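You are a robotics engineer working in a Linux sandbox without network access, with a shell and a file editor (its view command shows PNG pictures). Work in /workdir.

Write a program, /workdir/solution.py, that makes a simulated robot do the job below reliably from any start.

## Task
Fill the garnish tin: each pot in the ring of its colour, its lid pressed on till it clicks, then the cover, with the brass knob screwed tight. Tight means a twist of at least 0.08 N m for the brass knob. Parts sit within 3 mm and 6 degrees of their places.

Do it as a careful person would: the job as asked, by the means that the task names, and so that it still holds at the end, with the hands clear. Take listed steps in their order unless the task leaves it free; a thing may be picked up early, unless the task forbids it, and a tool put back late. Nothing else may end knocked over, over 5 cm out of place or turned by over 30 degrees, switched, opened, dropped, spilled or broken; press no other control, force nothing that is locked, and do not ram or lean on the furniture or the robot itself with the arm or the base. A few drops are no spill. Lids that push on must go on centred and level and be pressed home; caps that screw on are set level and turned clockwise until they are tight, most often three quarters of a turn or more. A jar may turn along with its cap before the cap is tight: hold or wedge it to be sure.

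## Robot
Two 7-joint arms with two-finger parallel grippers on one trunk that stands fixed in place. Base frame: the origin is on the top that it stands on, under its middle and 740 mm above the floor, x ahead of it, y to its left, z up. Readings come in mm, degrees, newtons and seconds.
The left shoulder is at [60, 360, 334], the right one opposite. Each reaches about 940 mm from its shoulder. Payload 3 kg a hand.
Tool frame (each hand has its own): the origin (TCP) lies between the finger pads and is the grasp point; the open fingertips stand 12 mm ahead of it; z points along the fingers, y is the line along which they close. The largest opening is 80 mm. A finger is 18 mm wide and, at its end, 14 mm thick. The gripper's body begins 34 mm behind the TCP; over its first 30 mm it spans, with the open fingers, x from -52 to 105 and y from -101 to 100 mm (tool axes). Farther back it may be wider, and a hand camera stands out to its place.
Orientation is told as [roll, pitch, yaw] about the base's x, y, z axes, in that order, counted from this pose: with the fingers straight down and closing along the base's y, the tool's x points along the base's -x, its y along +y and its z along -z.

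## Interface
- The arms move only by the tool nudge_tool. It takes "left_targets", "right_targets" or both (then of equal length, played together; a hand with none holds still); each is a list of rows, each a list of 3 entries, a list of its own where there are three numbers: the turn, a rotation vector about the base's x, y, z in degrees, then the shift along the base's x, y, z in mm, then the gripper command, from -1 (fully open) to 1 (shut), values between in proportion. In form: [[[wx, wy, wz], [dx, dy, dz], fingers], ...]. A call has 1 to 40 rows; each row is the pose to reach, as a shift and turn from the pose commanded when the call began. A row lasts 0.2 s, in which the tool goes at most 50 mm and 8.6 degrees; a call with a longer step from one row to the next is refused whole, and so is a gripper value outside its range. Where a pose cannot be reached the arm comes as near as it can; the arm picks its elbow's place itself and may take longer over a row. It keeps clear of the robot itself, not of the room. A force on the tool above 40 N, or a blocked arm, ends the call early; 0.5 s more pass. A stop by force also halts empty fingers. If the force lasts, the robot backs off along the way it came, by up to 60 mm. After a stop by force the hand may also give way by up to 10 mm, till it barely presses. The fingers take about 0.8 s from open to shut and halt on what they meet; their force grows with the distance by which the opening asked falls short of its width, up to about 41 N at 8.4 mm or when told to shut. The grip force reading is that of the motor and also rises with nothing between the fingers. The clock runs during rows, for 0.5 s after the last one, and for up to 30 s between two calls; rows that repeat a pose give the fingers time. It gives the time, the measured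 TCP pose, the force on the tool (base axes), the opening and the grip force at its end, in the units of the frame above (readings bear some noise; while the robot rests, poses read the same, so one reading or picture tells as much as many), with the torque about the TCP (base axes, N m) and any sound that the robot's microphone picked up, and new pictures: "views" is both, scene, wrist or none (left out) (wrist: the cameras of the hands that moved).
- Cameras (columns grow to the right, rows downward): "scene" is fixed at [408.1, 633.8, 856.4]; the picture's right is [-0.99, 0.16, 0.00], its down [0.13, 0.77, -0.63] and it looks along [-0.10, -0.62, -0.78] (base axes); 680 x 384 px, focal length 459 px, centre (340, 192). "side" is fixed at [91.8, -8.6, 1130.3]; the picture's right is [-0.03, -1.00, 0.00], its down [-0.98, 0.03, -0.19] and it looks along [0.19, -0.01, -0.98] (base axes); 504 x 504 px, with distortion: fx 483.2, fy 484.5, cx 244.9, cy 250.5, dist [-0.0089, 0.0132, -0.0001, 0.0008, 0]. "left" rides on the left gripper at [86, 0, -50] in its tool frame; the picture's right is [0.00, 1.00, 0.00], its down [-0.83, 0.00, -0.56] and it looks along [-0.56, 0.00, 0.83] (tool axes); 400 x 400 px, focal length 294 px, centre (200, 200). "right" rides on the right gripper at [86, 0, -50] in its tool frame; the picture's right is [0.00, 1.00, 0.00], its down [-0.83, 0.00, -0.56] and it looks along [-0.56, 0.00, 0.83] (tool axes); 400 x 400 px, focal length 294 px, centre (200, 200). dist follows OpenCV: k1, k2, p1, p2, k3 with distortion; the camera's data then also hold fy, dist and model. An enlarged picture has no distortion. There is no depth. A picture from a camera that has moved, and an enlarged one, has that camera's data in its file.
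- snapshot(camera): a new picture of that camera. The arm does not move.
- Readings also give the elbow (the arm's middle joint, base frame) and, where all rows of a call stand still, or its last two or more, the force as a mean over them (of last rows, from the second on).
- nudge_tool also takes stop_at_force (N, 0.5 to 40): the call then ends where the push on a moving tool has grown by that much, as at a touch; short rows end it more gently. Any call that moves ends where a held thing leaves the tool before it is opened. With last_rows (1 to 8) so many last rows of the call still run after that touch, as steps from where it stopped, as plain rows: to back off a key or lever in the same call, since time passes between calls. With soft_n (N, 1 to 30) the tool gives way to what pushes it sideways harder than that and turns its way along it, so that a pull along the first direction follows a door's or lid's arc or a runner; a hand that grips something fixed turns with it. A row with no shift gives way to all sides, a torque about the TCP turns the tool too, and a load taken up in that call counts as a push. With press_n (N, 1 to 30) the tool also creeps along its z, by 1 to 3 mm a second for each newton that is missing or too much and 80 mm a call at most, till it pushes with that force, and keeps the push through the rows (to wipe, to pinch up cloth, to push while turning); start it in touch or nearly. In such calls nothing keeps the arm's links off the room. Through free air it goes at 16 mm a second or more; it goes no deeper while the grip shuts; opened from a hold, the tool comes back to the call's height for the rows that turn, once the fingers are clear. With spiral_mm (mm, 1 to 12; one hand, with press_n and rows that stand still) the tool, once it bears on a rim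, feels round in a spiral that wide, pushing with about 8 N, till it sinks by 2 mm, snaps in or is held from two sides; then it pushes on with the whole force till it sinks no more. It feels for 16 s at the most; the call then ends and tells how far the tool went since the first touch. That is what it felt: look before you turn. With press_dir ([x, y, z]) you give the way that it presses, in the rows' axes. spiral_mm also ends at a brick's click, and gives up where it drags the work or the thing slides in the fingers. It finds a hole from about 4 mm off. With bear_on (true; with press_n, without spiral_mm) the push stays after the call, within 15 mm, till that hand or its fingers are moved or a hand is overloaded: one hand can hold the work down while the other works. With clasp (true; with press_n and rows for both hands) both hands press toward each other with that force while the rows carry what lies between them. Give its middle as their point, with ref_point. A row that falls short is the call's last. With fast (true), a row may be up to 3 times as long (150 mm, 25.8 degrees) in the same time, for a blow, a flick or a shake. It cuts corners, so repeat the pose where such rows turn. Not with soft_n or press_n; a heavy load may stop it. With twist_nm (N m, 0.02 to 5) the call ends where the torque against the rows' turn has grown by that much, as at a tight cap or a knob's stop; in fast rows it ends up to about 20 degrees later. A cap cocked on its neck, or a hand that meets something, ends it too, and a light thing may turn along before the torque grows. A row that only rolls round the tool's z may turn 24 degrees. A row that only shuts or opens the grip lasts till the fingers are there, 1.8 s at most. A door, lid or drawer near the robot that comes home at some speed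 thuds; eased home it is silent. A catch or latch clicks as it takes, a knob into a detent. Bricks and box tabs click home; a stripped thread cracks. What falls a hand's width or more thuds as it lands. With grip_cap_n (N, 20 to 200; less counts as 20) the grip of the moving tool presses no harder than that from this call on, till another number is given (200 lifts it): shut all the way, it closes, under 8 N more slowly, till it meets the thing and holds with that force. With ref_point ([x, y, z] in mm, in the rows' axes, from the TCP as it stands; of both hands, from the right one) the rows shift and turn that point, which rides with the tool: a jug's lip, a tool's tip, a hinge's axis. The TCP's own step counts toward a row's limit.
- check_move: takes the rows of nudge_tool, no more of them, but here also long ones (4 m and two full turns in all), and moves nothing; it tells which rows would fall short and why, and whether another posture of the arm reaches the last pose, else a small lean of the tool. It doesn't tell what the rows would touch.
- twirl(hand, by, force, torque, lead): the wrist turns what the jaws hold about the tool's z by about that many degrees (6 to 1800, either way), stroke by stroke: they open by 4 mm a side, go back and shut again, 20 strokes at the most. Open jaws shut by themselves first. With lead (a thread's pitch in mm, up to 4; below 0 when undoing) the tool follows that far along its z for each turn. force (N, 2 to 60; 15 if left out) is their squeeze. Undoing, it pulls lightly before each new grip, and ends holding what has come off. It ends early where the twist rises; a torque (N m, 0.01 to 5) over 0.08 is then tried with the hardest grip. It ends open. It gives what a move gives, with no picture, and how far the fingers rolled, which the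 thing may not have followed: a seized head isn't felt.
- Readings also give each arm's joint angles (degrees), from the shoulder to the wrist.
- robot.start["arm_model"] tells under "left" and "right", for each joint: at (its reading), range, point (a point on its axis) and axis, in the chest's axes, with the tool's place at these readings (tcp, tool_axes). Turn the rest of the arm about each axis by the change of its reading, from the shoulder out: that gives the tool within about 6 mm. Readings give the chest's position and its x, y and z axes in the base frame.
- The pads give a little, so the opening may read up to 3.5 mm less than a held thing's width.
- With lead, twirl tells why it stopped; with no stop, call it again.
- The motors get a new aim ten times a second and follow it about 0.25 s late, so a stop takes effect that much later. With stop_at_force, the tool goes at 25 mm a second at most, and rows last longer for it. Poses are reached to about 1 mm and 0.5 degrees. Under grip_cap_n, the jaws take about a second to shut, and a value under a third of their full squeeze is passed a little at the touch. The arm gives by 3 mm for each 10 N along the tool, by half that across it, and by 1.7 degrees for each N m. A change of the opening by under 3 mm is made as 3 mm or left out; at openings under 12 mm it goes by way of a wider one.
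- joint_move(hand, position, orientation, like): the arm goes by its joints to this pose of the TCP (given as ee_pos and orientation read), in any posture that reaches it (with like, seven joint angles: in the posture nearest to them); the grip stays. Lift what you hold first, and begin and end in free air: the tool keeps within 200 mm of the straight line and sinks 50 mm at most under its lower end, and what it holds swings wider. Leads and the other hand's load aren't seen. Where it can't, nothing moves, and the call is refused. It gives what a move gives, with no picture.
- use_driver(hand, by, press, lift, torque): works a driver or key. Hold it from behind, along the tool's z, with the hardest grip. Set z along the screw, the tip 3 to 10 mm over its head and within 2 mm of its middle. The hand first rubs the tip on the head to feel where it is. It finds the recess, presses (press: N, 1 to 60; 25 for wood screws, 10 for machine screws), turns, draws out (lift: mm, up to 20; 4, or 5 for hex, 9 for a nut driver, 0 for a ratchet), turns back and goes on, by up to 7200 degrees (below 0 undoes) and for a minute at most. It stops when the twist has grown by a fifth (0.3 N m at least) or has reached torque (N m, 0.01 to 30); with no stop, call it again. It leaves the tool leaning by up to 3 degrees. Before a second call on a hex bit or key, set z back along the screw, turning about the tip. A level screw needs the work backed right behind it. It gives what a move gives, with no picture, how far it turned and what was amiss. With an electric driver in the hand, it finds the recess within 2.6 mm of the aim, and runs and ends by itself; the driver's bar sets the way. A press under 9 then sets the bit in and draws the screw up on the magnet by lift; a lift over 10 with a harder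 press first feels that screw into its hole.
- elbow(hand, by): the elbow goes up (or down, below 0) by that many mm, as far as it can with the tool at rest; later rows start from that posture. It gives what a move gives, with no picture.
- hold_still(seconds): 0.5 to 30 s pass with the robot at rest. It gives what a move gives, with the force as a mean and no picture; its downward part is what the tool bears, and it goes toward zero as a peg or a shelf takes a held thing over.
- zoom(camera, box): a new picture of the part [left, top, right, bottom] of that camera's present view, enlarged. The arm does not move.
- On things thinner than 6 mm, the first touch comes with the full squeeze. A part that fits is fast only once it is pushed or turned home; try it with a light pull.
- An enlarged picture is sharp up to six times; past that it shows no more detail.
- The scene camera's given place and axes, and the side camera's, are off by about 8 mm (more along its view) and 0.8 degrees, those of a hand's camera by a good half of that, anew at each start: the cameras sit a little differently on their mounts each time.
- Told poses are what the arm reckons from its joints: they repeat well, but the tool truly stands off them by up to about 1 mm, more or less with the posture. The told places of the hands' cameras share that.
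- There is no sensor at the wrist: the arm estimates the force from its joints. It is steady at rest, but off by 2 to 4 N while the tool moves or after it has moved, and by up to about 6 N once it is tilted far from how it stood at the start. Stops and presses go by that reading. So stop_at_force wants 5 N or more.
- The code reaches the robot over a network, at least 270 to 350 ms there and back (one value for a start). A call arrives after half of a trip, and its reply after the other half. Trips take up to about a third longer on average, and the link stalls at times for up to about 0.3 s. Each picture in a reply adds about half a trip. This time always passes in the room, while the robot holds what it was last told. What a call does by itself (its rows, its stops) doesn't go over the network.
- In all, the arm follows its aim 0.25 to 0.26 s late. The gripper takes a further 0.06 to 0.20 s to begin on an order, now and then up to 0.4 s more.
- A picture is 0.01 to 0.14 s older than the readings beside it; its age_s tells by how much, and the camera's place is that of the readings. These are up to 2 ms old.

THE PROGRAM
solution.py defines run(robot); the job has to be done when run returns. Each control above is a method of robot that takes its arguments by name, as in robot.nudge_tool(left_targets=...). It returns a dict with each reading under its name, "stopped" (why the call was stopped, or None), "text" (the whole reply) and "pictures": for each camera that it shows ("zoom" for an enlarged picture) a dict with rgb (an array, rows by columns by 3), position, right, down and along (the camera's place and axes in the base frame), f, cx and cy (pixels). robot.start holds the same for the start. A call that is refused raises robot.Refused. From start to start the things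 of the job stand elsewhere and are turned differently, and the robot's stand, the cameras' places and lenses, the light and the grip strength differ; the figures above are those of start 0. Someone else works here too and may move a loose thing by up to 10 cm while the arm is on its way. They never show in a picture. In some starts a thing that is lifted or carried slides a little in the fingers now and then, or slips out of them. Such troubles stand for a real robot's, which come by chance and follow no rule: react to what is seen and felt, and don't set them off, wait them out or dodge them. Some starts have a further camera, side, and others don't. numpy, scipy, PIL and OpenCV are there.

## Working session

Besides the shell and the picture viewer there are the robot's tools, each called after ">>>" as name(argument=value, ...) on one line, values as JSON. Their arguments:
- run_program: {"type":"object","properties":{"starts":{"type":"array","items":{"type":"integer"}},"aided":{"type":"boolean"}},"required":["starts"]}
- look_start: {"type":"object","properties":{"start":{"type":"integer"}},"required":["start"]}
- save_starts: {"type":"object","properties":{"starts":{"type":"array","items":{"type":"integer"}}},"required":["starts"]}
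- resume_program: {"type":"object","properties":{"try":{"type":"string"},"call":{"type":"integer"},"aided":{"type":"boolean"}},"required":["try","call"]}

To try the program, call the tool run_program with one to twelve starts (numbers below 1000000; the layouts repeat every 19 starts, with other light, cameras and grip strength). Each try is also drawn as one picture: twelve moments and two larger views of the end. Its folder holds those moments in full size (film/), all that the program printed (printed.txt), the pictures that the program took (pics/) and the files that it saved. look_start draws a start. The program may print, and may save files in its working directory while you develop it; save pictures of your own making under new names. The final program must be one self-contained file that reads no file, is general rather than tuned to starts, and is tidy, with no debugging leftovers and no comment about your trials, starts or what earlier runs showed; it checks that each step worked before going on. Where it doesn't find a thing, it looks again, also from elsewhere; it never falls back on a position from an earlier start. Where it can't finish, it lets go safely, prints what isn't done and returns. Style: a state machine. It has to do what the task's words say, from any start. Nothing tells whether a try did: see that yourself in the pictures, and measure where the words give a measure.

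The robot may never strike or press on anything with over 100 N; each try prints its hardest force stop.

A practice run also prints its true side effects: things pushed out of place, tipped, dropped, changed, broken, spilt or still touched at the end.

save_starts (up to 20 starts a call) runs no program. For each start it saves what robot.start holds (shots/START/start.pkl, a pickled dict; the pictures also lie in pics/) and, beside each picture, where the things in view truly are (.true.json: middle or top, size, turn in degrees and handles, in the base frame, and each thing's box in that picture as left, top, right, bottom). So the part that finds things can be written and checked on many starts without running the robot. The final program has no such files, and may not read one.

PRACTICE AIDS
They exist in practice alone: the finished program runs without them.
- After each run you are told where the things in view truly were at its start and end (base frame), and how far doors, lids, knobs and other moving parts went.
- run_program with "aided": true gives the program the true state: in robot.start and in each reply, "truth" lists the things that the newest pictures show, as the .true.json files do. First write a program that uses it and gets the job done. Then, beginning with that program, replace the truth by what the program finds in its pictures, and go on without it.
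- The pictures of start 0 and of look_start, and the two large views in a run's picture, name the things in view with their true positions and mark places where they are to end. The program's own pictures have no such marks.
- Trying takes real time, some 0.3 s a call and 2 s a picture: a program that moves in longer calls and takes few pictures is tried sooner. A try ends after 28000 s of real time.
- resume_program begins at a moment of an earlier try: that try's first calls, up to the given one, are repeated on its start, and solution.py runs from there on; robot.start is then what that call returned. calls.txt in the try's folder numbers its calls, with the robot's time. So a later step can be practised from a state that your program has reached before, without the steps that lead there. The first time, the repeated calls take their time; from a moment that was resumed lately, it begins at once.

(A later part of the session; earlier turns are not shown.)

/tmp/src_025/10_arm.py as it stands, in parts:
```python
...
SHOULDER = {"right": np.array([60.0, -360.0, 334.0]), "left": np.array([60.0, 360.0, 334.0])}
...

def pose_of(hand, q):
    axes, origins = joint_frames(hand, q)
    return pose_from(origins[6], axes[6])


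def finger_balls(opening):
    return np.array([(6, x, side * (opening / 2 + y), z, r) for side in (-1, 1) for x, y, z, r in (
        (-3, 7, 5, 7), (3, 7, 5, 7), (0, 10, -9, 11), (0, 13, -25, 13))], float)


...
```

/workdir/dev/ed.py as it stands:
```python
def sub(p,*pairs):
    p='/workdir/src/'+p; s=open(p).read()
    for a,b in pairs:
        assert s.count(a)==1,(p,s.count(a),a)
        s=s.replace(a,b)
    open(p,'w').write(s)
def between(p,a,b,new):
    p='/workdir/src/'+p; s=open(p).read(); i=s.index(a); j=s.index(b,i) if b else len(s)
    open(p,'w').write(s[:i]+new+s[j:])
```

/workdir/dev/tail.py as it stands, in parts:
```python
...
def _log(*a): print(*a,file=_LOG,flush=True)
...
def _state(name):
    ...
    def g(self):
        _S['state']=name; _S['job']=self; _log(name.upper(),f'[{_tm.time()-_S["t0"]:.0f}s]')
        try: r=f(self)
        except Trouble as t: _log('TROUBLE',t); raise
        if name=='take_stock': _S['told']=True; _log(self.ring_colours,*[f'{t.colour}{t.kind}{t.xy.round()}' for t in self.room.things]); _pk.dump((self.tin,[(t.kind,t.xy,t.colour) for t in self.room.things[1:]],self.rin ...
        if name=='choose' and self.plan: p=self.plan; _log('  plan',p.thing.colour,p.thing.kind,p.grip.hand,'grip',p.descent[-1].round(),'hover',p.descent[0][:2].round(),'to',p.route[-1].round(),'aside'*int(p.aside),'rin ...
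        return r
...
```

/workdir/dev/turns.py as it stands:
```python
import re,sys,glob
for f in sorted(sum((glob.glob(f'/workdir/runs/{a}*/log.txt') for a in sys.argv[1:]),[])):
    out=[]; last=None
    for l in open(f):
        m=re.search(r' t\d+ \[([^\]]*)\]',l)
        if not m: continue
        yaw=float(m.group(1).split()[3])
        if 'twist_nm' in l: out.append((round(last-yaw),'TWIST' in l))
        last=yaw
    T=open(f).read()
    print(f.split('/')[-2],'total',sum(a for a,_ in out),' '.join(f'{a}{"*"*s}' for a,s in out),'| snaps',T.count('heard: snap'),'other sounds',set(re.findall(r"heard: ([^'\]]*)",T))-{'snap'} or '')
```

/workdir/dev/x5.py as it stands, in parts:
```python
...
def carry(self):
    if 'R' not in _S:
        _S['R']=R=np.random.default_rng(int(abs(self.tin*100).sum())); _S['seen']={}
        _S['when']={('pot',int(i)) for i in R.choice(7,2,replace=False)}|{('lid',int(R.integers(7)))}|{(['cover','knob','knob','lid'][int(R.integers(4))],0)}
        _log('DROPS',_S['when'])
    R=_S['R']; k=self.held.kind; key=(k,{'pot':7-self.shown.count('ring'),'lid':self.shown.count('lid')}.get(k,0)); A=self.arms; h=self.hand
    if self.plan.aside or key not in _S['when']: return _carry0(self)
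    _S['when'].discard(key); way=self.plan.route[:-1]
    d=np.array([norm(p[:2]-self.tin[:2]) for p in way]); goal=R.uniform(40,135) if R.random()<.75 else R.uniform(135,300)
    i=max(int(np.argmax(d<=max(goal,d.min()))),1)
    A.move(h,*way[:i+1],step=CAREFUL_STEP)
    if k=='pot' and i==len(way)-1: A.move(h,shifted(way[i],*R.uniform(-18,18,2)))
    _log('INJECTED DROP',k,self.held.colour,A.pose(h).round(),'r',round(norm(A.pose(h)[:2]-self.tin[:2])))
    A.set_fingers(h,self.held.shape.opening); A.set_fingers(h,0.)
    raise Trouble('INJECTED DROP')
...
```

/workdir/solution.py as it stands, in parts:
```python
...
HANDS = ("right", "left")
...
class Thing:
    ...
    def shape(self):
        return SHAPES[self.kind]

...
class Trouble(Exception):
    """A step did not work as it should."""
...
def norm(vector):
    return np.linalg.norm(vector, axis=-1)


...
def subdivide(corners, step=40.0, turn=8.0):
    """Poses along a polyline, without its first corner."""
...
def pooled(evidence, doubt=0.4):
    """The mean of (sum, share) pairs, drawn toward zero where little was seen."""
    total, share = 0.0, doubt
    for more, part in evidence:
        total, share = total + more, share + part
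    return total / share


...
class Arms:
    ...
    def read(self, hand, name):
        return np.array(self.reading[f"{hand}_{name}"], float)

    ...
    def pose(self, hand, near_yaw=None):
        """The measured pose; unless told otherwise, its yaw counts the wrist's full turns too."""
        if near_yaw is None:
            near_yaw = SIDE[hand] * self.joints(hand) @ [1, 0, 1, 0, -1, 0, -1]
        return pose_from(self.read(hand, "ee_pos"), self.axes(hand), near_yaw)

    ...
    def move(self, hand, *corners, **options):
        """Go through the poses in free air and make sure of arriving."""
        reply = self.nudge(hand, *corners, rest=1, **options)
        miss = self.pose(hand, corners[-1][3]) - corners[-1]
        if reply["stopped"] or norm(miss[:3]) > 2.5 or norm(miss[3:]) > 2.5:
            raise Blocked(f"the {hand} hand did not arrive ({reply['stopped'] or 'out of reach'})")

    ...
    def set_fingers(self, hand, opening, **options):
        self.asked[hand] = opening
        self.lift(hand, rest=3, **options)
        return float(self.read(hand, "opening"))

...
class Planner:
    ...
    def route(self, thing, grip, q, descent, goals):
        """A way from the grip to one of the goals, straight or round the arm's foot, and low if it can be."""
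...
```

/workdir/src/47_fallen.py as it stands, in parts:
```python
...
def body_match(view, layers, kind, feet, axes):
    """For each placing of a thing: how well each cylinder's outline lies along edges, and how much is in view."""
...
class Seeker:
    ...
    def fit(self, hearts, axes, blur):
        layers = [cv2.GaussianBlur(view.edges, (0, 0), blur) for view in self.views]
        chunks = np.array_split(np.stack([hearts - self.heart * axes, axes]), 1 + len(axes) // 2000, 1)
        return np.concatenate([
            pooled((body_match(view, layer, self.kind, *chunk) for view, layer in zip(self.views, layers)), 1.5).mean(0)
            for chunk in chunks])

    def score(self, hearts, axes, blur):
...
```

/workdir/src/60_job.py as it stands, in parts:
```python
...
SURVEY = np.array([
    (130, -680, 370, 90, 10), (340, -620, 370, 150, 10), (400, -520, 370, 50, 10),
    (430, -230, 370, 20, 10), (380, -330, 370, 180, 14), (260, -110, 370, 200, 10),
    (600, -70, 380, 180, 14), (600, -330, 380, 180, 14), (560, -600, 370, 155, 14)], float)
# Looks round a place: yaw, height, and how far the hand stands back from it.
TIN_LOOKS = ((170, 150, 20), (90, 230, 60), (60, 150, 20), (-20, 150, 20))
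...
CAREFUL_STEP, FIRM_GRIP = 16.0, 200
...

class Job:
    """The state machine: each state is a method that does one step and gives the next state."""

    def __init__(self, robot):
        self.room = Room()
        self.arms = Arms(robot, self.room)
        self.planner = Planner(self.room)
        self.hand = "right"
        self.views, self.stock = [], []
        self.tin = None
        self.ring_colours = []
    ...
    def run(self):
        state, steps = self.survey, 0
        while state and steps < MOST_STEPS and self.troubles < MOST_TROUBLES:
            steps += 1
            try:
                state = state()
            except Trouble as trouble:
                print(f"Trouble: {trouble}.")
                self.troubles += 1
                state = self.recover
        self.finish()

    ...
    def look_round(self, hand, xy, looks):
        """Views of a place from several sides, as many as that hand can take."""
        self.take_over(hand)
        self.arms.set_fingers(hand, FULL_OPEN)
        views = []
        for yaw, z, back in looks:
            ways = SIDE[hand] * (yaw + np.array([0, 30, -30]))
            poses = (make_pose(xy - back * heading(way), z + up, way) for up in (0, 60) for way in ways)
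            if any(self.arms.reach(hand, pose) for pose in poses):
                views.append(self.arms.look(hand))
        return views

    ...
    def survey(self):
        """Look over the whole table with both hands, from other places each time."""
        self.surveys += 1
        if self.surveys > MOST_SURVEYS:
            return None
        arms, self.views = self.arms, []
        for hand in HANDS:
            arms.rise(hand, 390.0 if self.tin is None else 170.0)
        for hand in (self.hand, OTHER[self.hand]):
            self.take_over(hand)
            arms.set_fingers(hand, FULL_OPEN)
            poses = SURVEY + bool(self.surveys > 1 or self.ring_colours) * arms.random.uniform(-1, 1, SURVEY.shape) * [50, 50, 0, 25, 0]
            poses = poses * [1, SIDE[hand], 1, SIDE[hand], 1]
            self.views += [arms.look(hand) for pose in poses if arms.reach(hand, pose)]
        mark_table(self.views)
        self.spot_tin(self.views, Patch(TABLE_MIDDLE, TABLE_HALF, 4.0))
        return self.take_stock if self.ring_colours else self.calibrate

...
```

```bash
cd /workdir; export OMP_NUM_THREADS=1; python3 - <<'E'
exec(open('dev/ed.py').read())
between('10_arm.py','def pose_of(','def finger_balls','')
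sub('47_fallen.py',
('''        layers = [cv2.GaussianBlur(view.edges, (0, 0), blur) for view in self.views]
''','''        layers = [(view, cv2.GaussianBlur(view.edges, (0, 0), blur)) for view in self.views]
'''),
('''        return np.concatenate([
            pooled((body_match(view, layer, self.kind, *chunk) for view, layer in zip(self.views, layers)), 1.5).mean(0)
            for chunk in chunks])
''','''        return np.concatenate([pooled((body_match(*layer, self.kind, *chunk) for layer in layers), 1.5).mean(0)
                               for chunk in chunks])
'''))
sub('60_job.py',
('''        views = []
        for hand in sorted(HANDS, key=lambda hand: abs(norm(xy - SHOULDER[hand][:2]) - 480) - 100 * (hand == self.hand)):
''','''        views = []
        effort = {hand: abs(norm(xy - SHOULDER[hand][:2]) - 480) - 100 * (hand == self.hand) for hand in HANDS}
        for hand in sorted(HANDS, key=effort.get):
'''),
('''        arms, self.views = self.arms, []
''','''        arms, self.views = self.arms, []
        scatter = SURVEY_SCATTER * bool(self.surveys > 1 or self.ring_colours)
'''),
('''            poses = SURVEY + bool(self.surveys > 1 or self.ring_colours) * arms.random.uniform(-1, 1, SURVEY.shape) * [50, 50, 0, 25, 0]
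''','''            poses = SURVEY + scatter * arms.random.uniform(-1, 1, SURVEY.shape)
'''),
('''# Looks round a place:''','''SURVEY_SCATTER = np.array([50.0, 50.0, 0.0, 25.0, 0.0])
# Looks round a place:'''),
('''            except Trouble as trouble:
                print(f"Trouble: {trouble}.")
                self.troubles += 1
''','''            except (Trouble, *SENSELESS_PICTURE) as trouble:
                print(f"Trouble: {trouble}.")
                self.troubles += 1
'''),
('''

class Job:''','''# What the fitting code raises when the pictures show nothing that it can work with.
SENSELESS_PICTURE = (ArithmeticError, LookupError, TypeError, ValueError, cv2.error)


class Job:'''))
E
cat > dev/build.sh <<'E'
#!/bin/bash
cd /workdir
python3 - "$@" <<'P'
import glob,sys,ast
parts=[open(f).read().strip('\n') for f in sorted(glob.glob('src/*.py'))]
if sys.argv[1:2]!=['final']: parts+=[open(f).read() for f in ['dev/tail.py']+sys.argv[2:]]
s='\n\n\n'.join(parts)+'\n'; ast.parse(s); open('solution.py','w').write(s); print(s.count('\n'),'lines')
P
E
sed -i "s/        except Trouble as t: _log('TROUBLE',t); raise/        except Trouble as t: _log('TROUBLE',t); raise\n        except Exception: _log('TROUBLE EXC',_tb.format_exc()); raise/" dev/tail.py
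cat > dev/x6.py <<'E'
TIGHT_STROKES=9
_carry0=Job.carry
def carry(self):
    if 'R' not in _S:
        _S['R']=R=np.random.default_rng(int(abs(self.tin*100).sum())); _S['seen']={}
        _S['when']={('pot',int(i)) for i in R.choice(7,2,replace=False)}|{('lid',int(i)) for i in R.choice(7,2,replace=False)}|{('knob',0)}|({('cover',0)} if R.random()<.6 else set())
        _log('DROPS',_S['when'])
    R=_S['R']; k=self.held.kind; key=(k,{'pot':7-self.shown.count('ring'),'lid':self.shown.count('lid')}.get(k,0)); A=self.arms; h=self.hand
    if key not in _S['when']: return _carry0(self)
    _S['when'].discard(key); way=subdivide([A.pose(h,self.plan.route[0][3]),*self.plan.route[:-1]],CAREFUL_STEP,7.5)
    i=min(int(R.integers(3,15)),len(way)-1)
    A.move(h,*way[:i+1],step=CAREFUL_STEP+1)
    _log('INJECTED DROP',k,self.held.colour,A.pose(h).round(),'r',round(norm(A.pose(h)[:2]-self.tin[:2])))
    A.set_fingers(h,self.held.shape.opening); A.set_fingers(h,0.)
    raise Trouble('INJECTED DROP')
Job.carry=carry
E
dev/build.sh dev dev/x6.py; sed -n '/^MOST_STEPS/,/^class Job/p' solution.py; rm -rf /tmp/src_026; cp -r src /tmp/src_026
```

```text
2148 lines
MOST_STEPS, MOST_TROUBLES, MOST_SURVEYS, MOST_SEARCHES = 400, 25, 5, 25
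# What the fitting code raises when the pictures show nothing that it can work with.
SENSELESS_PICTURE = (ArithmeticError, LookupError, TypeError, ValueError, cv2.error)


class Job:
```

>>> run_program(starts=[11,9,8,5,12,6,2,1,3,7], aided=true)

```text
start 11: the program ran to its end; ended at 1842 s after 851 calls; force stops 0; side effects: none; picture: runs/026_start11/film.png
truly, at the start (base frame, mm): garnish tin middle [411.0, -39.0, 30.0], turned -83.0 degrees; candied fruit pot middle [648.0, -287.0, 18.0], turned 165.0 degrees; pistachio pot middle [392.0, -332.0, 18.0], turned -77.0 degrees; coconut pot middle [395.0, -234.0, 18.0], turned 17.0 degrees; raisin pot middle [511.0, -293.0, 18.0], turned -54.0 degrees; cashew pot middle [372.0, -445.0, 18.0], turned 75.0 degrees; almond pot middle [485.0, -198.0, 18.0], turned -75.0 degrees; rose petal pot middle [303.0, -213.0, 18.0], turned -165.0 degrees; tin cover middle [363.0, 258.0, 18.0], turned -84.0 degrees; pot lid middle [183.0, 249.0, 10.0], turned 44.0 degrees; pot lid middle [126.0, 148.0, 10.0], turned 39.0 degrees; pot lid middle [220.0, 75.0, 10.0], turned 87.0 degrees; pot lid middle [230.0, -103.0, 10.0], turned 92.0 degrees; pot lid middle [104.0, -81.0, 10.0], turned -61.0 degrees; pot lid middle [186.0, -229.0, 10.0], turned 64.0 degrees; pot lid middle [263.0, -371.0, 10.0], turned 125.0 degrees
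truly, at the end (base frame, mm): garnish tin middle [412.0, -34.0, 30.0], turned -83.0 degrees; candied fruit pot middle [413.0, -35.0, 22.0], turned 97.0 degrees; pistachio pot middle [421.0, -99.0, 22.0], turned 155.0 degrees; coconut pot middle [474.0, -61.0, 22.0], turned 21.0 degrees; raisin pot middle [466.0, 6.0, 22.0], turned 29.0 degrees; cashew pot middle [405.0, 32.0, 22.0], turned 173.0 degrees; almond pot middle [352.0, -8.0, 22.0], turned -82.0 degrees; rose petal pot middle [360.0, -74.0, 22.0], turned 125.0 degrees; tin cover middle [412.0, -33.0, 68.0], turned -177.0 degrees; pot lid middle [421.0, -99.0, 44.0], turned -6.0 degrees; pot lid middle [352.0, -8.0, 44.0], turned -44.0 degrees; pot lid middle [466.0, 6.0, 44.0], turned 96.0 degrees; pot lid middle [405.0, 32.0, 44.0], turned 159.0 degrees; pot lid middle [360.0, -74.0, 44.0], turned -25.0 degrees; pot lid middle [413.0, -35.0, 44.0], turned 86.0 degrees; pot lid middle [474.0, -61.0, 44.0], turned 179.0 degrees
Trouble: INJECTED DROP.
Trouble: INJECTED DROP.
Trouble: INJECTED DROP.
Trouble: INJECTED DROP.
Trouble: INJECTED DROP.
Trouble: INJECTED DROP.
The tin is filled, covered and screwed tight.

start 9: the program ran to its end; ended at 2015 s after 913 calls; force stops 0; side effects: none; picture: runs/026_start9/film.png
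truly, at the start (base frame, mm): garnish tin middle [392.0, -25.0, 30.0], turned -105.0 degrees; candied fruit pot middle [209.0, -337.0, 18.0], turned -49.0 degrees; pistachio pot middle [449.0, -368.0, 18.0], turned 21.0 degrees; coconut pot middle [647.0, -273.0, 18.0], turned -65.0 degrees; raisin pot middle [334.0, -347.0, 18.0], turned 125.0 degrees; cashew pot middle [486.0, -237.0, 18.0], turned -122.0 degrees; almond pot middle [401.0, -470.0, 18.0], turned 81.0 degrees; rose petal pot middle [340.0, -238.0, 18.0], turned -95.0 degrees; tin cover middle [389.0, 268.0, 18.0], turned -84.0 degrees; pot lid middle [85.0, 196.0, 10.0], turned 145.0 degrees; pot lid middle [207.0, 240.0, 10.0], turned -41.0 degrees; pot lid middle [210.0, 91.0, 10.0], turned 125.0 degrees; pot lid middle [110.0, 47.0, 10.0], turned -95.0 degrees; pot lid middle [229.0, -243.0, 10.0], turned 68.0 degrees; pot lid middle [156.0, -66.0, 10.0], turned 142.0 degrees; pot lid middle [95.0, -169.0, 10.0], turned -177.0 degrees
truly, at the end (base frame, mm): garnish tin middle [396.0, -23.0, 30.0], turned -106.0 degrees; candied fruit pot middle [396.0, -23.0, 22.0], turned 75.0 degrees; pistachio pot middle [378.0, -87.0, 22.0], turned 137.0 degrees; coconut pot middle [442.0, -70.0, 22.0], turned -82.0 degrees; raisin pot middle [461.0, -7.0, 22.0], turned -73.0 degrees; cashew pot middle [416.0, 40.0, 22.0], turned -25.0 degrees; almond pot middle [350.0, 26.0, 22.0], turned 79.0 degrees; rose petal pot middle [332.0, -37.0, 22.0], turned 160.0 degrees; tin cover middle [397.0, -22.0, 68.0], turned -141.0 degrees; pot lid middle [442.0, -70.0, 44.0], turned 130.0 degrees; pot lid middle [461.0, -7.0, 44.0], turned -42.0 degrees; pot lid middle [332.0, -37.0, 44.0], turned 104.0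 degrees; pot lid middle [378.0, -87.0, 44.0], turned -128.0 degrees; pot lid middle [396.0, -23.0, 44.0], turned 83.0 degrees; pot lid middle [350.0, 26.0, 44.0], turned 110.0 degrees; pot lid middle [416.0, 40.0, 44.0], turned -135.0 degrees
Trouble: the part slipped out of the fingers.
Trouble: INJECTED DROP.
Trouble: the part slipped out of the fingers.
Trouble: INJECTED DROP.
Trouble: INJECTED DROP.
Trouble: INJECTED DROP.
Trouble: INJECTED DROP.
Trouble: the part slipped out of the fingers.
The tin is filled, covered and screwed tight.

start 8: the program ran to its end; ended at 1537 s after 726 calls; force stops 0; side effects: none; picture: runs/026_start8/film.png
truly, at the start (base frame, mm): garnish tin middle [388.0, 63.0, 30.0], turned -169.0 degrees; candied fruit pot middle [410.0, -284.0, 18.0], turned 8.0 degrees; pistachio pot middle [270.0, -362.0, 18.0], turned 157.0 degrees; coconut pot middle [484.0, -130.0, 18.0], turned 129.0 degrees; raisin pot middle [584.0, -223.0, 18.0], turned -24.0 degrees; cashew pot middle [434.0, -392.0, 18.0], turned 102.0 degrees; almond pot middle [531.0, -321.0, 18.0], turned 158.0 degrees; rose petal pot middle [223.0, -232.0, 18.0], turned -81.0 degrees; tin cover middle [420.0, 329.0, 18.0], turned -92.0 degrees; pot lid middle [254.0, 397.0, 10.0], turned 159.0 degrees; pot lid middle [214.0, 10.0, 10.0], turned 129.0 degrees; pot lid middle [167.0, 190.0, 10.0], turned -92.0 degrees; pot lid middle [122.0, -75.0, 10.0], turned 73.0 degrees; pot lid middle [253.0, 297.0, 10.0], turned -33.0 degrees; pot lid middle [233.0, -112.0, 10.0], turned -12.0 degrees; pot lid middle [77.0, -194.0, 10.0], turned -135.0 degrees
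truly, at the end (base frame, mm): garnish tin middle [392.0, 67.0, 30.0], turned -172.0 degrees; candied fruit pot middle [392.0, 68.0, 22.0], turned -45.0 degrees; pistachio pot middle [326.0, 58.0, 22.0], turned 167.0 degrees; coconut pot middle [368.0, 7.0, 22.0], turned 136.0 degrees; raisin pot middle [433.0, 16.0, 22.0], turned -15.0 degrees; cashew pot middle [458.0, 77.0, 22.0], turned -25.0 degrees; almond pot middle [417.0, 129.0, 22.0], turned -164.0 degrees; rose petal pot middle [352.0, 119.0, 22.0], turned -132.0 degrees; tin cover middle [392.0, 68.0, 68.0], turned -118.0 degrees; pot lid middle [433.0, 16.0, 44.0], turned 150.0 degrees; pot lid middle [352.0, 119.0, 44.0], turned 108.0 degrees; pot lid middle [417.0, 129.0, 44.0], turned -114.0 degrees; pot lid middle [368.0, 7.0, 44.0], turned 82.0 degrees; pot lid middle [392.0, 68.0, 44.0], turned -55.0 degrees; pot lid middle [458.0, 77.0, 44.0], turned 26.0 degrees; pot lid middle [326.0, 58.0, 44.0], turned -100.0 degrees
Trouble: INJECTED DROP.
Trouble: INJECTED DROP.
Trouble: INJECTED DROP.
Trouble: INJECTED DROP.
Trouble: INJECTED DROP.
The tin is filled, covered and screwed tight.

start 5: the program ran to its end; ended at 2881 s after 1217 calls; force stops 0; side effects: none; picture: runs/026_start5/film.png
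truly, at the start (base frame, mm): garnish tin middle [411.0, -112.0, 30.0], turned -95.0 degrees; candied fruit pot middle [228.0, -117.0, 18.0], turned 161.0 degrees; pistachio pot middle [267.0, -371.0, 18.0], turned -76.0 degrees; coconut pot middle [314.0, -288.0, 18.0], turned -26.0 degrees; raisin pot middle [474.0, -366.0, 18.0], turned -36.0 degrees; cashew pot middle [448.0, -458.0, 18.0], turned 134.0 degrees; almond pot middle [224.0, -455.0, 18.0], turned -66.0 degrees; rose petal pot middle [585.0, -466.0, 18.0], turned -170.0 degrees; tin cover middle [348.0, 167.0, 18.0], turned 97.0 degrees; pot lid middle [116.0, 186.0, 10.0], turned 120.0 degrees; pot lid middle [172.0, 64.0, 10.0], turned -94.0 degrees; pot lid middle [235.0, -37.0, 10.0], turned 83.0 degrees; pot lid middle [101.0, -138.0, 10.0], turned 95.0 degrees; pot lid middle [134.0, -52.0, 10.0], turned -4.0 degrees; pot lid middle [215.0, -288.0, 10.0], turned 73.0 degrees; pot lid middle [338.0, -497.0, 10.0], turned 118.0 degrees
truly, at the end (base frame, mm): garnish tin middle [411.0, -112.0, 30.0], turned -95.0 degrees; candied fruit pot middle [412.0, -113.0, 22.0], turned 116.0 degrees; pistachio pot middle [405.0, -177.0, 22.0], turned 62.0 degrees; coconut pot middle [464.0, -151.0, 22.0], turned 14.0 degrees; raisin pot middle [471.0, -85.0, 22.0], turned 35.0 degrees; cashew pot middle [417.0, -47.0, 22.0], turned 130.0 degrees; almond pot middle [356.0, -74.0, 22.0], turned 138.0 degrees; rose petal pot middle [351.0, -141.0, 22.0], turned -173.0 degrees; tin cover middle [411.0, -112.0, 68.0], turned 57.0 degrees; pot lid middle [471.0, -85.0, 44.0], turned 87.0 degrees; pot lid middle [356.0, -74.0, 44.0], turned -152.0 degrees; pot lid middle [412.0, -113.0, 44.0], turned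 108.0 degrees; pot lid middle [417.0, -47.0, 44.0], turned 77.0 degrees; pot lid middle [405.0, -177.0, 44.0], turned 3.0 degrees; pot lid middle [351.0, -141.0, 44.0], turned 100.0 degrees; pot lid middle [464.0, -151.0, 44.0], turned -175.0 degrees
Trouble: INJECTED DROP.
Trouble: INJECTED DROP.
Trouble: INJECTED DROP.
Trouble: INJECTED DROP.
Trouble: INJECTED DROP.
Trouble: INJECTED DROP.
Trouble: there is no room to grip the fallen knob.
Trouble: the fingers did not get hold of the knob.
Trouble: there is no room to grip the fallen knob.
Trouble: there is no room to grip the fallen knob.
Trouble: there is no room to grip the fallen knob.
Trouble: there is no room to grip the fallen knob.
Trouble: there is no room to grip the fallen knob.
Trouble: the fingers did not get hold of the knob.
Trouble: there is no room to grip the fallen knob.
Trouble: there is no room to grip the fallen knob.
Trouble: the fingers did not get hold of the knob.
Trouble: there is no room to grip the fallen knob.
Trouble: there is no room to grip the fallen knob.
Trouble: the fingers did not get hold of the knob.
Trouble: there is no room to grip the fallen knob.
Trouble: there is no room to grip the fallen knob.
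Trouble: the fingers did not get hold of the knob.
Not done: 1 knob, tightening the knob.

start 12: the program ran to its end; ended at 1898 s after 870 calls; force stops 0; side effects: none; picture: runs/026_start12/film.png
truly, at the start (base frame, mm): garnish tin middle [338.0, 87.0, 30.0], turned -83.0 degrees; candied fruit pot middle [307.0, -88.0, 18.0], turned -178.0 degrees; pistachio pot middle [378.0, -66.0, 18.0], turned 92.0 degrees; coconut pot middle [161.0, 74.0, 18.0], turned -71.0 degrees; raisin pot middle [502.0, -180.0, 18.0], turned 45.0 degrees; cashew pot middle [268.0, -374.0, 18.0], turned 0.0 degrees; almond pot middle [304.0, -274.0, 18.0], turned -163.0 degrees; rose petal pot middle [261.0, -176.0, 18.0], turned 87.0 degrees; tin cover middle [416.0, 372.0, 18.0], turned -88.0 degrees; pot lid middle [234.0, 330.0, 10.0], turned -13.0 degrees; pot lid middle [190.0, 247.0, 10.0], turned -92.0 degrees; pot lid middle [192.0, 473.0, 10.0], turned -59.0 degrees; pot lid middle [120.0, -1.0, 10.0], turned 3.0 degrees; pot lid middle [101.0, 217.0, 10.0], turned 158.0 degrees; pot lid middle [235.0, -78.0, 10.0], turned 2.0 degrees; pot lid middle [84.0, -193.0, 10.0], turned -61.0 degrees
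truly, at the end (base frame, mm): garnish tin middle [339.0, 88.0, 30.0], turned -83.0 degrees; candied fruit pot middle [339.0, 89.0, 22.0], turned -126.0 degrees; pistachio pot middle [348.0, 22.0, 22.0], turned 131.0 degrees; coconut pot middle [400.0, 63.0, 22.0], turned -92.0 degrees; raisin pot middle [391.0, 129.0, 22.0], turned -68.0 degrees; cashew pot middle [330.0, 154.0, 22.0], turned -52.0 degrees; almond pot middle [278.0, 114.0, 22.0], turned 131.0 degrees; rose petal pot middle [286.0, 48.0, 22.0], turned 159.0 degrees; tin cover middle [338.0, 87.0, 68.0], turned -143.0 degrees; pot lid middle [330.0, 154.0, 44.0], turned 114.0 degrees; pot lid middle [286.0, 48.0, 44.0], turned -37.0 degrees; pot lid middle [348.0, 22.0, 44.0], turned -168.0 degrees; pot lid middle [278.0, 114.0, 44.0], turned -19.0 degrees; pot lid middle [400.0, 63.0, 44.0], turned -120.0 degrees; pot lid middle [339.0, 89.0, 44.0], turned 23.0 degrees; pot lid middle [391.0, 129.0, 44.0], turned 11.0 degrees
Trouble: INJECTED DROP.
Trouble: INJECTED DROP.
Trouble: the fingers did not get hold of the pot.
Trouble: INJECTED DROP.
Trouble: INJECTED DROP.
Trouble: INJECTED DROP.
Trouble: INJECTED DROP.
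Trouble: there is no room to grip the fallen knob.
No knob is within reach; looking again.
No knob is within reach; looking again.
No knob is within reach; looking again.
No knob is within reach; looking again.
No knob is within reach; looking again.
Not done: 1 knob, tightening the knob.

start 6: the program ran to its end; ended at 1833 s after 828 calls; force stops 0; side effects: none; picture: runs/026_start6/film.png
truly, at the start (base frame, mm): garnish tin middle [379.0, 61.0, 30.0], turned -91.0 degrees; candied fruit pot middle [266.0, -92.0, 18.0], turned -118.0 degrees; pistachio pot middle [570.0, -163.0, 18.0], turned -139.0 degrees; coconut pot middle [379.0, -109.0, 18.0], turned -15.0 degrees; raisin pot middle [460.0, -93.0, 18.0], turned -80.0 degrees; cashew pot middle [371.0, -200.0, 18.0], turned -79.0 degrees; almond pot middle [459.0, -245.0, 18.0], turned 39.0 degrees; rose petal pot middle [243.0, -332.0, 18.0], turned -155.0 degrees; tin cover middle [416.0, 368.0, 18.0], turned -89.0 degrees; pot lid middle [211.0, 225.0, 10.0], turned -166.0 degrees; pot lid middle [221.0, 318.0, 10.0], turned -100.0 degrees; pot lid middle [142.0, -37.0, 10.0], turned -114.0 degrees; pot lid middle [228.0, 141.0, 10.0], turned -166.0 degrees; pot lid middle [139.0, -125.0, 10.0], turned -89.0 degrees; pot lid middle [115.0, -212.0, 10.0], turned 21.0 degrees; pot lid middle [234.0, -198.0, 10.0], turned -58.0 degrees
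truly, at the end (base frame, mm): garnish tin middle [381.0, 61.0, 30.0], turned -91.0 degrees; candied fruit pot middle [381.0, 62.0, 22.0], turned -163.0 degrees; pistachio pot middle [380.0, -5.0, 22.0], turned 69.0 degrees; coconut pot middle [438.0, 28.0, 22.0], turned -143.0 degrees; raisin pot middle [439.0, 94.0, 22.0], turned -70.0 degrees; cashew pot middle [382.0, 127.0, 22.0], turned -125.0 degrees; almond pot middle [324.0, 95.0, 22.0], turned 23.0 degrees; rose petal pot middle [324.0, 30.0, 22.0], turned 54.0 degrees; tin cover middle [381.0, 62.0, 68.0], turned -156.0 degrees; pot lid middle [381.0, 62.0, 44.0], turned 178.0 degrees; pot lid middle [438.0, 28.0, 44.0], turned -118.0 degrees; pot lid middle [324.0, 30.0, 44.0], turned -114.0 degrees; pot lid middle [324.0, 95.0, 44.0], turned -169.0 degrees; pot lid middle [382.0, 127.0, 44.0], turned -92.0 degrees; pot lid middle [380.0, -5.0, 44.0], turned 81.0 degrees; pot lid middle [439.0, 94.0, 44.0], turned -29.0 degrees
Trouble: INJECTED DROP.
Trouble: the pot does not stand where it was.
Trouble: INJECTED DROP.
Trouble: INJECTED DROP.
Trouble: INJECTED DROP.
Trouble: INJECTED DROP.
The tin is filled, covered and screwed tight.

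start 2: the program ran to its end; ended at 1073 s after 337 calls; force stops 0; side effects: none; picture: runs/026_start2/film.png
truly, at the start (base frame, mm): garnish tin middle [391.0, -226.0, 30.0], turned -81.0 degrees; candied fruit pot middle [109.0, -476.0, 18.0], turned -146.0 degrees; pistachio pot middle [611.0, -508.0, 18.0], turned 116.0 degrees; coconut pot middle [392.0, -658.0, 18.0], turned -133.0 degrees; raisin pot middle [344.0, -533.0, 18.0], turned -25.0 degrees; cashew pot middle [490.0, -518.0, 18.0], turned -48.0 degrees; almond pot middle [304.0, -441.0, 18.0], turned 89.0 degrees; rose petal pot middle [395.0, -444.0, 18.0], turned -27.0 degrees; tin cover middle [395.0, 46.0, 18.0], turned -89.0 degrees; pot lid middle [140.0, 43.0, 10.0], turned 8.0 degrees; pot lid middle [204.0, -76.0, 10.0], turned 170.0 degrees; pot lid middle [146.0, -185.0, 10.0], turned -158.0 degrees; pot lid middle [219.0, -433.0, 10.0], turned 164.0 degrees; pot lid middle [38.0, -161.0, 10.0], turned -135.0 degrees; pot lid middle [487.0, -417.0, 10.0], turned -167.0 degrees; pot lid middle [256.0, -559.0, 10.0], turned -168.0 degrees
truly, at the end (base frame, mm): garnish tin middle [391.0, -226.0, 30.0], turned -81.0 degrees; candied fruit pot middle [391.0, -227.0, 22.0], turned -48.0 degrees; pistachio pot middle [400.0, -293.0, 22.0], turned 24.0 degrees; coconut pot middle [452.0, -250.0, 22.0], turned 85.0 degrees; raisin pot middle [441.0, -185.0, 22.0], turned -78.0 degrees; cashew pot middle [380.0, -161.0, 22.0], turned -71.0 degrees; almond pot middle [329.0, -203.0, 22.0], turned 66.0 degrees; rose petal pot middle [395.0, -444.0, 18.0], turned -27.0 degrees; tin cover middle [395.0, 46.0, 18.0], turned -89.0 degrees; pot lid middle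 [140.0, 43.0, 10.0], turned 8.0 degrees; pot lid middle [204.0, -76.0, 10.0], turned 170.0 degrees; pot lid middle [146.0, -185.0, 10.0], turned -158.0 degrees; pot lid middle [219.0, -433.0, 10.0], turned 164.0 degrees; pot lid middle [38.0, -161.0, 10.0], turned -135.0 degrees; pot lid middle [487.0, -417.0, 10.0], turned -167.0 degrees; pot lid middle [256.0, -559.0, 10.0], turned -168.0 degrees
Trouble: INJECTED DROP.
Trouble: the part slipped out of the fingers.
Trouble: the part slipped out of the fingers.
No pot is within reach; looking again.

start 1: the program ran to its end; ended at 1898 s after 877 calls; force stops 0; side effects: none; picture: runs/026_start1/film.png
truly, at the start (base frame, mm): garnish tin middle [354.0, 90.0, 30.0], turned -87.0 degrees; candied fruit pot middle [191.0, -280.0, 18.0], turned 133.0 degrees; pistachio pot middle [500.0, -278.0, 18.0], turned 155.0 degrees; coconut pot middle [454.0, -83.0, 18.0], turned -100.0 degrees; raisin pot middle [565.0, -179.0, 18.0], turned 137.0 degrees; cashew pot middle [430.0, -172.0, 18.0], turned -96.0 degrees; almond pot middle [314.0, -254.0, 18.0], turned -94.0 degrees; rose petal pot middle [276.0, -325.0, 18.0], turned -2.0 degrees; tin cover middle [403.0, 325.0, 18.0], turned -90.0 degrees; pot lid middle [154.0, 239.0, 10.0], turned 148.0 degrees; pot lid middle [175.0, 118.0, 10.0], turned -51.0 degrees; pot lid middle [224.0, 452.0, 10.0], turned -172.0 degrees; pot lid middle [246.0, 328.0, 10.0], turned 77.0 degrees; pot lid middle [258.0, -73.0, 10.0], turned 154.0 degrees; pot lid middle [116.0, -46.0, 10.0], turned -161.0 degrees; pot lid middle [120.0, -167.0, 10.0], turned 77.0 degrees
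truly, at the end (base frame, mm): garnish tin middle [356.0, 91.0, 30.0], turned -87.0 degrees; candied fruit pot middle [357.0, 91.0, 22.0], turned 150.0 degrees; pistachio pot middle [360.0, 25.0, 22.0], turned -69.0 degrees; coconut pot middle [415.0, 60.0, 22.0], turned -24.0 degrees; raisin pot middle [412.0, 126.0, 22.0], turned 80.0 degrees; cashew pot middle [353.0, 157.0, 22.0], turned -36.0 degrees; almond pot middle [298.0, 121.0, 22.0], turned 164.0 degrees; rose petal pot middle [301.0, 56.0, 22.0], turned 45.0 degrees; tin cover middle [356.0, 92.0, 68.0], turned -117.0 degrees; pot lid middle [360.0, 25.0, 44.0], turned -76.0 degrees; pot lid middle [357.0, 91.0, 44.0], turned -79.0 degrees; pot lid middle [415.0, 60.0, 44.0], turned 73.0 degrees; pot lid middle [301.0, 56.0, 44.0], turned -86.0 degrees; pot lid middle [412.0, 126.0, 44.0], turned 172.0 degrees; pot lid middle [298.0, 121.0, 44.0], turned 143.0 degrees; pot lid middle [353.0, 157.0, 44.0], turned 124.0 degrees
Trouble: INJECTED DROP.
Trouble: INJECTED DROP.
Trouble: INJECTED DROP.
Trouble: INJECTED DROP.
Trouble: INJECTED DROP.
Trouble: INJECTED DROP.
The tin is filled, covered and screwed tight.

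start 3: the program ran to its end; ended at 2211 s after 1018 calls; force stops 0; side effects: none; picture: runs/026_start3/film.png
truly, at the start (base frame, mm): garnish tin middle [338.0, 85.0, 30.0], turned -100.0 degrees; candied fruit pot middle [43.0, -146.0, 18.0], turned 105.0 degrees; pistachio pot middle [471.0, -233.0, 18.0], turned 68.0 degrees; coconut pot middle [299.0, -317.0, 18.0], turned 2.0 degrees; raisin pot middle [458.0, -136.0, 18.0], turned -80.0 degrees; cashew pot middle [556.0, -324.0, 18.0], turned -126.0 degrees; almond pot middle [609.0, -221.0, 18.0], turned -5.0 degrees; rose petal pot middle [465.0, -331.0, 18.0], turned -8.0 degrees; tin cover middle [346.0, 367.0, 18.0], turned -90.0 degrees; pot lid middle [189.0, 279.0, 10.0], turned -104.0 degrees; pot lid middle [187.0, 426.0, 10.0], turned -30.0 degrees; pot lid middle [103.0, 102.0, 10.0], turned -6.0 degrees; pot lid middle [348.0, -236.0, 10.0], turned 173.0 degrees; pot lid middle [378.0, -152.0, 10.0], turned 67.0 degrees; pot lid middle [112.0, -62.0, 10.0], turned 92.0 degrees; pot lid middle [214.0, -171.0, 10.0], turned 145.0 degrees
truly, at the end (base frame, mm): garnish tin middle [339.0, 89.0, 30.0], turned -102.0 degrees; candied fruit pot middle [340.0, 89.0, 22.0], turned 78.0 degrees; pistachio pot middle [327.0, 24.0, 22.0], turned 145.0 degrees; coconut pot middle [389.0, 45.0, 22.0], turned 79.0 degrees; raisin pot middle [402.0, 110.0, 22.0], turned -47.0 degrees; cashew pot middle [353.0, 154.0, 22.0], turned 146.0 degrees; almond pot middle [291.0, 133.0, 22.0], turned -16.0 degrees; rose petal pot middle [277.0, 69.0, 22.0], turned -4.0 degrees; tin cover middle [340.0, 90.0, 68.0], turned -112.0 degrees; pot lid middle [277.0, 69.0, 44.0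], turned 69.0 degrees; pot lid middle [389.0, 45.0, 44.0], turned 169.0 degrees; pot lid middle [291.0, 133.0, 44.0], turned -46.0 degrees; pot lid middle [340.0, 89.0, 44.0], turned -165.0 degrees; pot lid middle [402.0, 110.0, 44.0], turned 86.0 degrees; pot lid middle [327.0, 24.0, 44.0], turned 168.0 degrees; pot lid middle [353.0, 154.0, 44.0], turned -166.0 degrees
Trouble: INJECTED DROP.
Trouble: the pot does not stand where it was.
Trouble: INJECTED DROP.
Trouble: INJECTED DROP.
Trouble: INJECTED DROP.
Trouble: the part slipped out of the fingers.
Trouble: INJECTED DROP.
The tin is filled, covered and screwed tight.

start 7: the program ran to its end; ended at 1616 s after 753 calls; force stops 1, the hardest at 40 N; side effects: none; picture: runs/026_start7/film.png
truly, at the start (base frame, mm): garnish tin middle [382.0, -7.0, 30.0], turned -84.0 degrees; candied fruit pot middle [217.0, -336.0, 18.0], turned 169.0 degrees; pistachio pot middle [475.0, -351.0, 18.0], turned -97.0 degrees; coconut pot middle [335.0, -219.0, 18.0], turned 162.0 degrees; raisin pot middle [474.0, -250.0, 18.0], turned 62.0 degrees; cashew pot middle [567.0, -281.0, 18.0], turned 115.0 degrees; almond pot middle [233.0, -244.0, 18.0], turned -78.0 degrees; rose petal pot middle [289.0, -393.0, 18.0], turned -79.0 degrees; tin cover middle [346.0, 233.0, 18.0], turned 0.0 degrees; pot lid middle [177.0, 295.0, 10.0], turned 94.0 degrees; pot lid middle [189.0, 172.0, 10.0], turned -17.0 degrees; pot lid middle [210.0, 78.0, 10.0], turned 85.0 degrees; pot lid middle [133.0, -88.0, 10.0], turned 60.0 degrees; pot lid middle [1.0, -215.0, 10.0], turned -121.0 degrees; pot lid middle [154.0, -187.0, 10.0], turned -70.0 degrees; pot lid middle [385.0, -409.0, 10.0], turned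 -152.0 degrees
truly, at the end (base frame, mm): garnish tin middle [383.0, -4.0, 30.0], turned -85.0 degrees; candied fruit pot middle [383.0, -4.0, 22.0], turned 100.0 degrees; pistachio pot middle [388.0, -70.0, 22.0], turned 43.0 degrees; coconut pot middle [442.0, -33.0, 22.0], turned -73.0 degrees; raisin pot middle [436.0, 34.0, 22.0], turned -37.0 degrees; cashew pot middle [376.0, 62.0, 22.0], turned 106.0 degrees; almond pot middle [323.0, 23.0, 22.0], turned -136.0 degrees; rose petal pot middle [329.0, -42.0, 22.0], turned -104.0 degrees; tin cover middle [383.0, -4.0, 68.0], turned 1.0 degrees; pot lid middle [388.0, -70.0, 44.0], turned 21.0 degrees; pot lid middle [383.0, -4.0, 44.0], turned -41.0 degrees; pot lid middle [376.0, 62.0, 44.0], turned 30.0 degrees; pot lid middle [323.0, 23.0, 44.0], turned 97.0 degrees; pot lid middle [442.0, -33.0, 44.0], turned -88.0 degrees; pot lid middle [436.0, 34.0, 44.0], turned -79.0 degrees; pot lid middle [329.0, -42.0, 44.0], turned -138.0 degrees
Trouble: INJECTED DROP.
Trouble: INJECTED DROP.
Trouble: INJECTED DROP.
Trouble: INJECTED DROP.
Trouble: INJECTED DROP.
The tin is filled, covered and screwed tight.
```

```bash
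cd /workdir; python3 dev/turns.py 026; grep -h -c "TROUBLE EXC" runs/026*/log.txt | xargs; tail -qn1 runs/026*/log.txt | xargs; echo == 2; grep -n -E "^(CHOOSE|SURVEY|TAKE|WATCH|END|TROUBLE)|plan " runs/026_start2/log.txt | cut -c1-150; grep -A1 TAKE_STOCK runs/026_start2/log.txt | cut -c1-600
```

```text
026_start1 total 2201 270 269 270 269 269 270 270 267* 3* 3* 7* 8* 8* 2* 12* 2* 2* | snaps 7 other sounds {'thud'}
026_start11 total 2261 270 270 270 270 270 270 270 270 7* 4* 1* 43* 16* 2* 3* 3* 2* 7* 1* 10* 2* | snaps 7 other sounds 
026_start12 total 0  | snaps 7 other sounds 
026_start2 total 0  | snaps 0 other sounds 
026_start3 total 2228 270 270 269 270 270 269 270 258* 32* 4* 4* 9* 9* 8* 4* 3* 6* 3* | snaps 7 other sounds {'thud'}
026_start5 total 0  | snaps 7 other sounds 
026_start6 total 2180 270 270 269 269 269 270 270 270 4* 4* 2* 2* 2* 1* 2* 4* 2* | snaps 7 other sounds 
026_start7 total 2186 270 269 270 269 270 269 270 268* 2* 3* 4* 3* 3* 3* 7* 4* 2* | snaps 7 other sounds 
026_start8 total 2185 270 270 270 270 270 270 270 269 4* 2* 11* 2* 1* 1* 0* 1* 4* | snaps 7 other sounds 
026_start9 total 2213 269 270 269 99* 270 269 269 45* 270 143* 11* 1* 1* 18* 2* 2* 3* 0* 2* | snaps 7 other sounds {'thud'}
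0 0 0 0 0 0 0 0 0 0
END 2327 END 2225 END 1917 END 3673 END 2525 END 2769 END 2150 END 1974 END 2010 END 2326
== 2
1:SURVEY [0s]
71:TAKE_STOCK [106s]
73:CHOOSE [199s]
74:  plan red pot right grip [ 109. -472.   32.  300.   54.] hover [ 133. -528.] to [ 520. -640.   32.  450.   54.] aside ring 0
99:CHOOSE [262s]
100:  plan red pot right grip [ 520. -640.   30.  330.    0.] hover [ 520. -640.] to [ 390. -226.   34.  278.    0.]  ring 0
136:CHOOSE [303s]
137:  plan yellow pot right grip [ 489. -519.   30.  120.    0.] hover [ 489. -519.] to [ 382. -161.   34.   98.    0.]  ring 2
173:CHOOSE [362s]
174:  plan white pot right grip [ 390. -658.   30.  120.    0.] hover [ 390. -658.] to [ 450. -252.   34.  -22.    0.]  ring 6
210:CHOOSE [408s]
211:  plan purple pot right grip [ 343. -532.   32.  135.  -12.] hover [ 343. -532.] to [ 390. -570.   32.  135.  -12.] aside ring 1
256:CHOOSE [538s]
257:  plan purple pot right grip [ 360. -569.   30.   90.    0.] hover [ 360. -569.] to [ 442. -184.   34.   38.    0.]  ring 1
292:CHOOSE [588s]
293:  plan blue pot left grip [ 304. -440.   33.  270.  -24.] hover [ 343. -429.] to [ 250. -150.   33.  360.  -24.] aside ring 3
298:CHOOSE [758s]
299:  plan blue pot left grip [ 304. -440.   33.  105.   24.] hover [ 343. -429.] to [ 250. -150.   33.  135.   24.] aside ring 3
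302:CHOOSE [916s]
303:  plan blue pot left grip [ 304. -440.   33.  240.  -24.] hover [ 296. -412.] to [ 250. -150.   33.  360.  -24.] aside ring 3
332:CHOOSE [1120s]
333:  plan blue pot left grip [ 250. -150.   30.  300.    0.] hover [ 250. -150.] to [ 328. -200.   34.  158.    0.]  ring 3
368:CHOOSE [1153s]
369:  plan green pot right grip [ 608. -509.   33.   30.  -24.] hover [ 608. -509.] to [ 510. -590.   33.    0.  -24.] aside ring 5
395:CHOOSE [1283s]
396:  plan green pot right grip [ 510. -590.   30.    0.    0.] hover [ 510. -590.] to [ 401. -292.   34.  -82.    0.]  ring 5
415:TROUBLE the part slipped out of the fingers
440:CHOOSE [1351s]
441:  plan green pot right grip [ 504. -537.   30.  135.    0.] hover [ 504. -537.] to [ 401. -292.   34.  -82.    0.]  ring 5
449:CHOOSE [1378s]
450:  plan green pot right grip [ 503. -538.   30.  270.    0.] hover [ 503. -538.] to [ 401. -292.   34.  278.    0.]  ring 5
469:TROUBLE the part slipped out of the fingers
494:CHOOSE [1446s]
495:  plan green pot right grip [ 431. -507.   30.  135.    0.] hover [ 431. -507.] to [ 401. -292.   34.  -82.    0.]  ring 5
503:CHOOSE [1471s]
504:  plan green pot right grip [ 431. -508.   30.  105.    0.] hover [ 431. -508.] to [ 401. -292.   34.  -82.    0.]  ring 5
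512:CHOOSE [1492s]
513:  plan green pot right grip [ 431. -508.   30.  330.    0.] hover [ 431. -508.] to [ 401. -292.   34.  278.    0.]  ring 5
548:CHOOSE [1539s]
549:  plan pink pot left grip [ 395. -444.   33.  120.   34.] hover [ 395. -444.] to [310. -90.  33.  90.  34.] aside ring 4
554:CHOOSE [1760s]
555:  plan pink pot left grip [ 395. -444.   33.   90.   34.] hover [ 383. -416.] to [ 250. -150.   33.  135.   34.] aside ring 4
558:CHOOSE [1965s]
559:  plan pink pot left grip [ 395. -444.   33.   75.   44.] hover [ 383. -416.] to [ 250. -150.   33. -180.   44.] aside ring 4
569:CHOOSE [2233s]
570:  plan pink pot left grip [ 395. -445.   32.   75.   54.] hover [ 395. -445.] to [ 250. -150.   32. -180.   54.] aside ring 4
578:CHOOSE [2571s]
579:SURVEY [3673s]
580:WATCHDOG
581:END 3673
TAKE_STOCK [106s]
['red', 'purple', 'yellow', 'blue', 'pink', 'green', 'white'] tin[ 390. -226.] cover[396.  47.] bluepot[ 304. -440.] yellowpot[ 489. -519.] whitepot[ 390. -658.] purplepot[ 343. -532.] pinkpot[ 395. -444.] redpot[ 109. -472.] greenpot[ 608. -509.] knob[ 230. -659.] lid[ 255. -557.] lid[ 488. -417.] lid[140.  40.] lid[  42. -156.] lid[ 219. -429.] lid[ 143. -180.] lid[207. -75.]
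```

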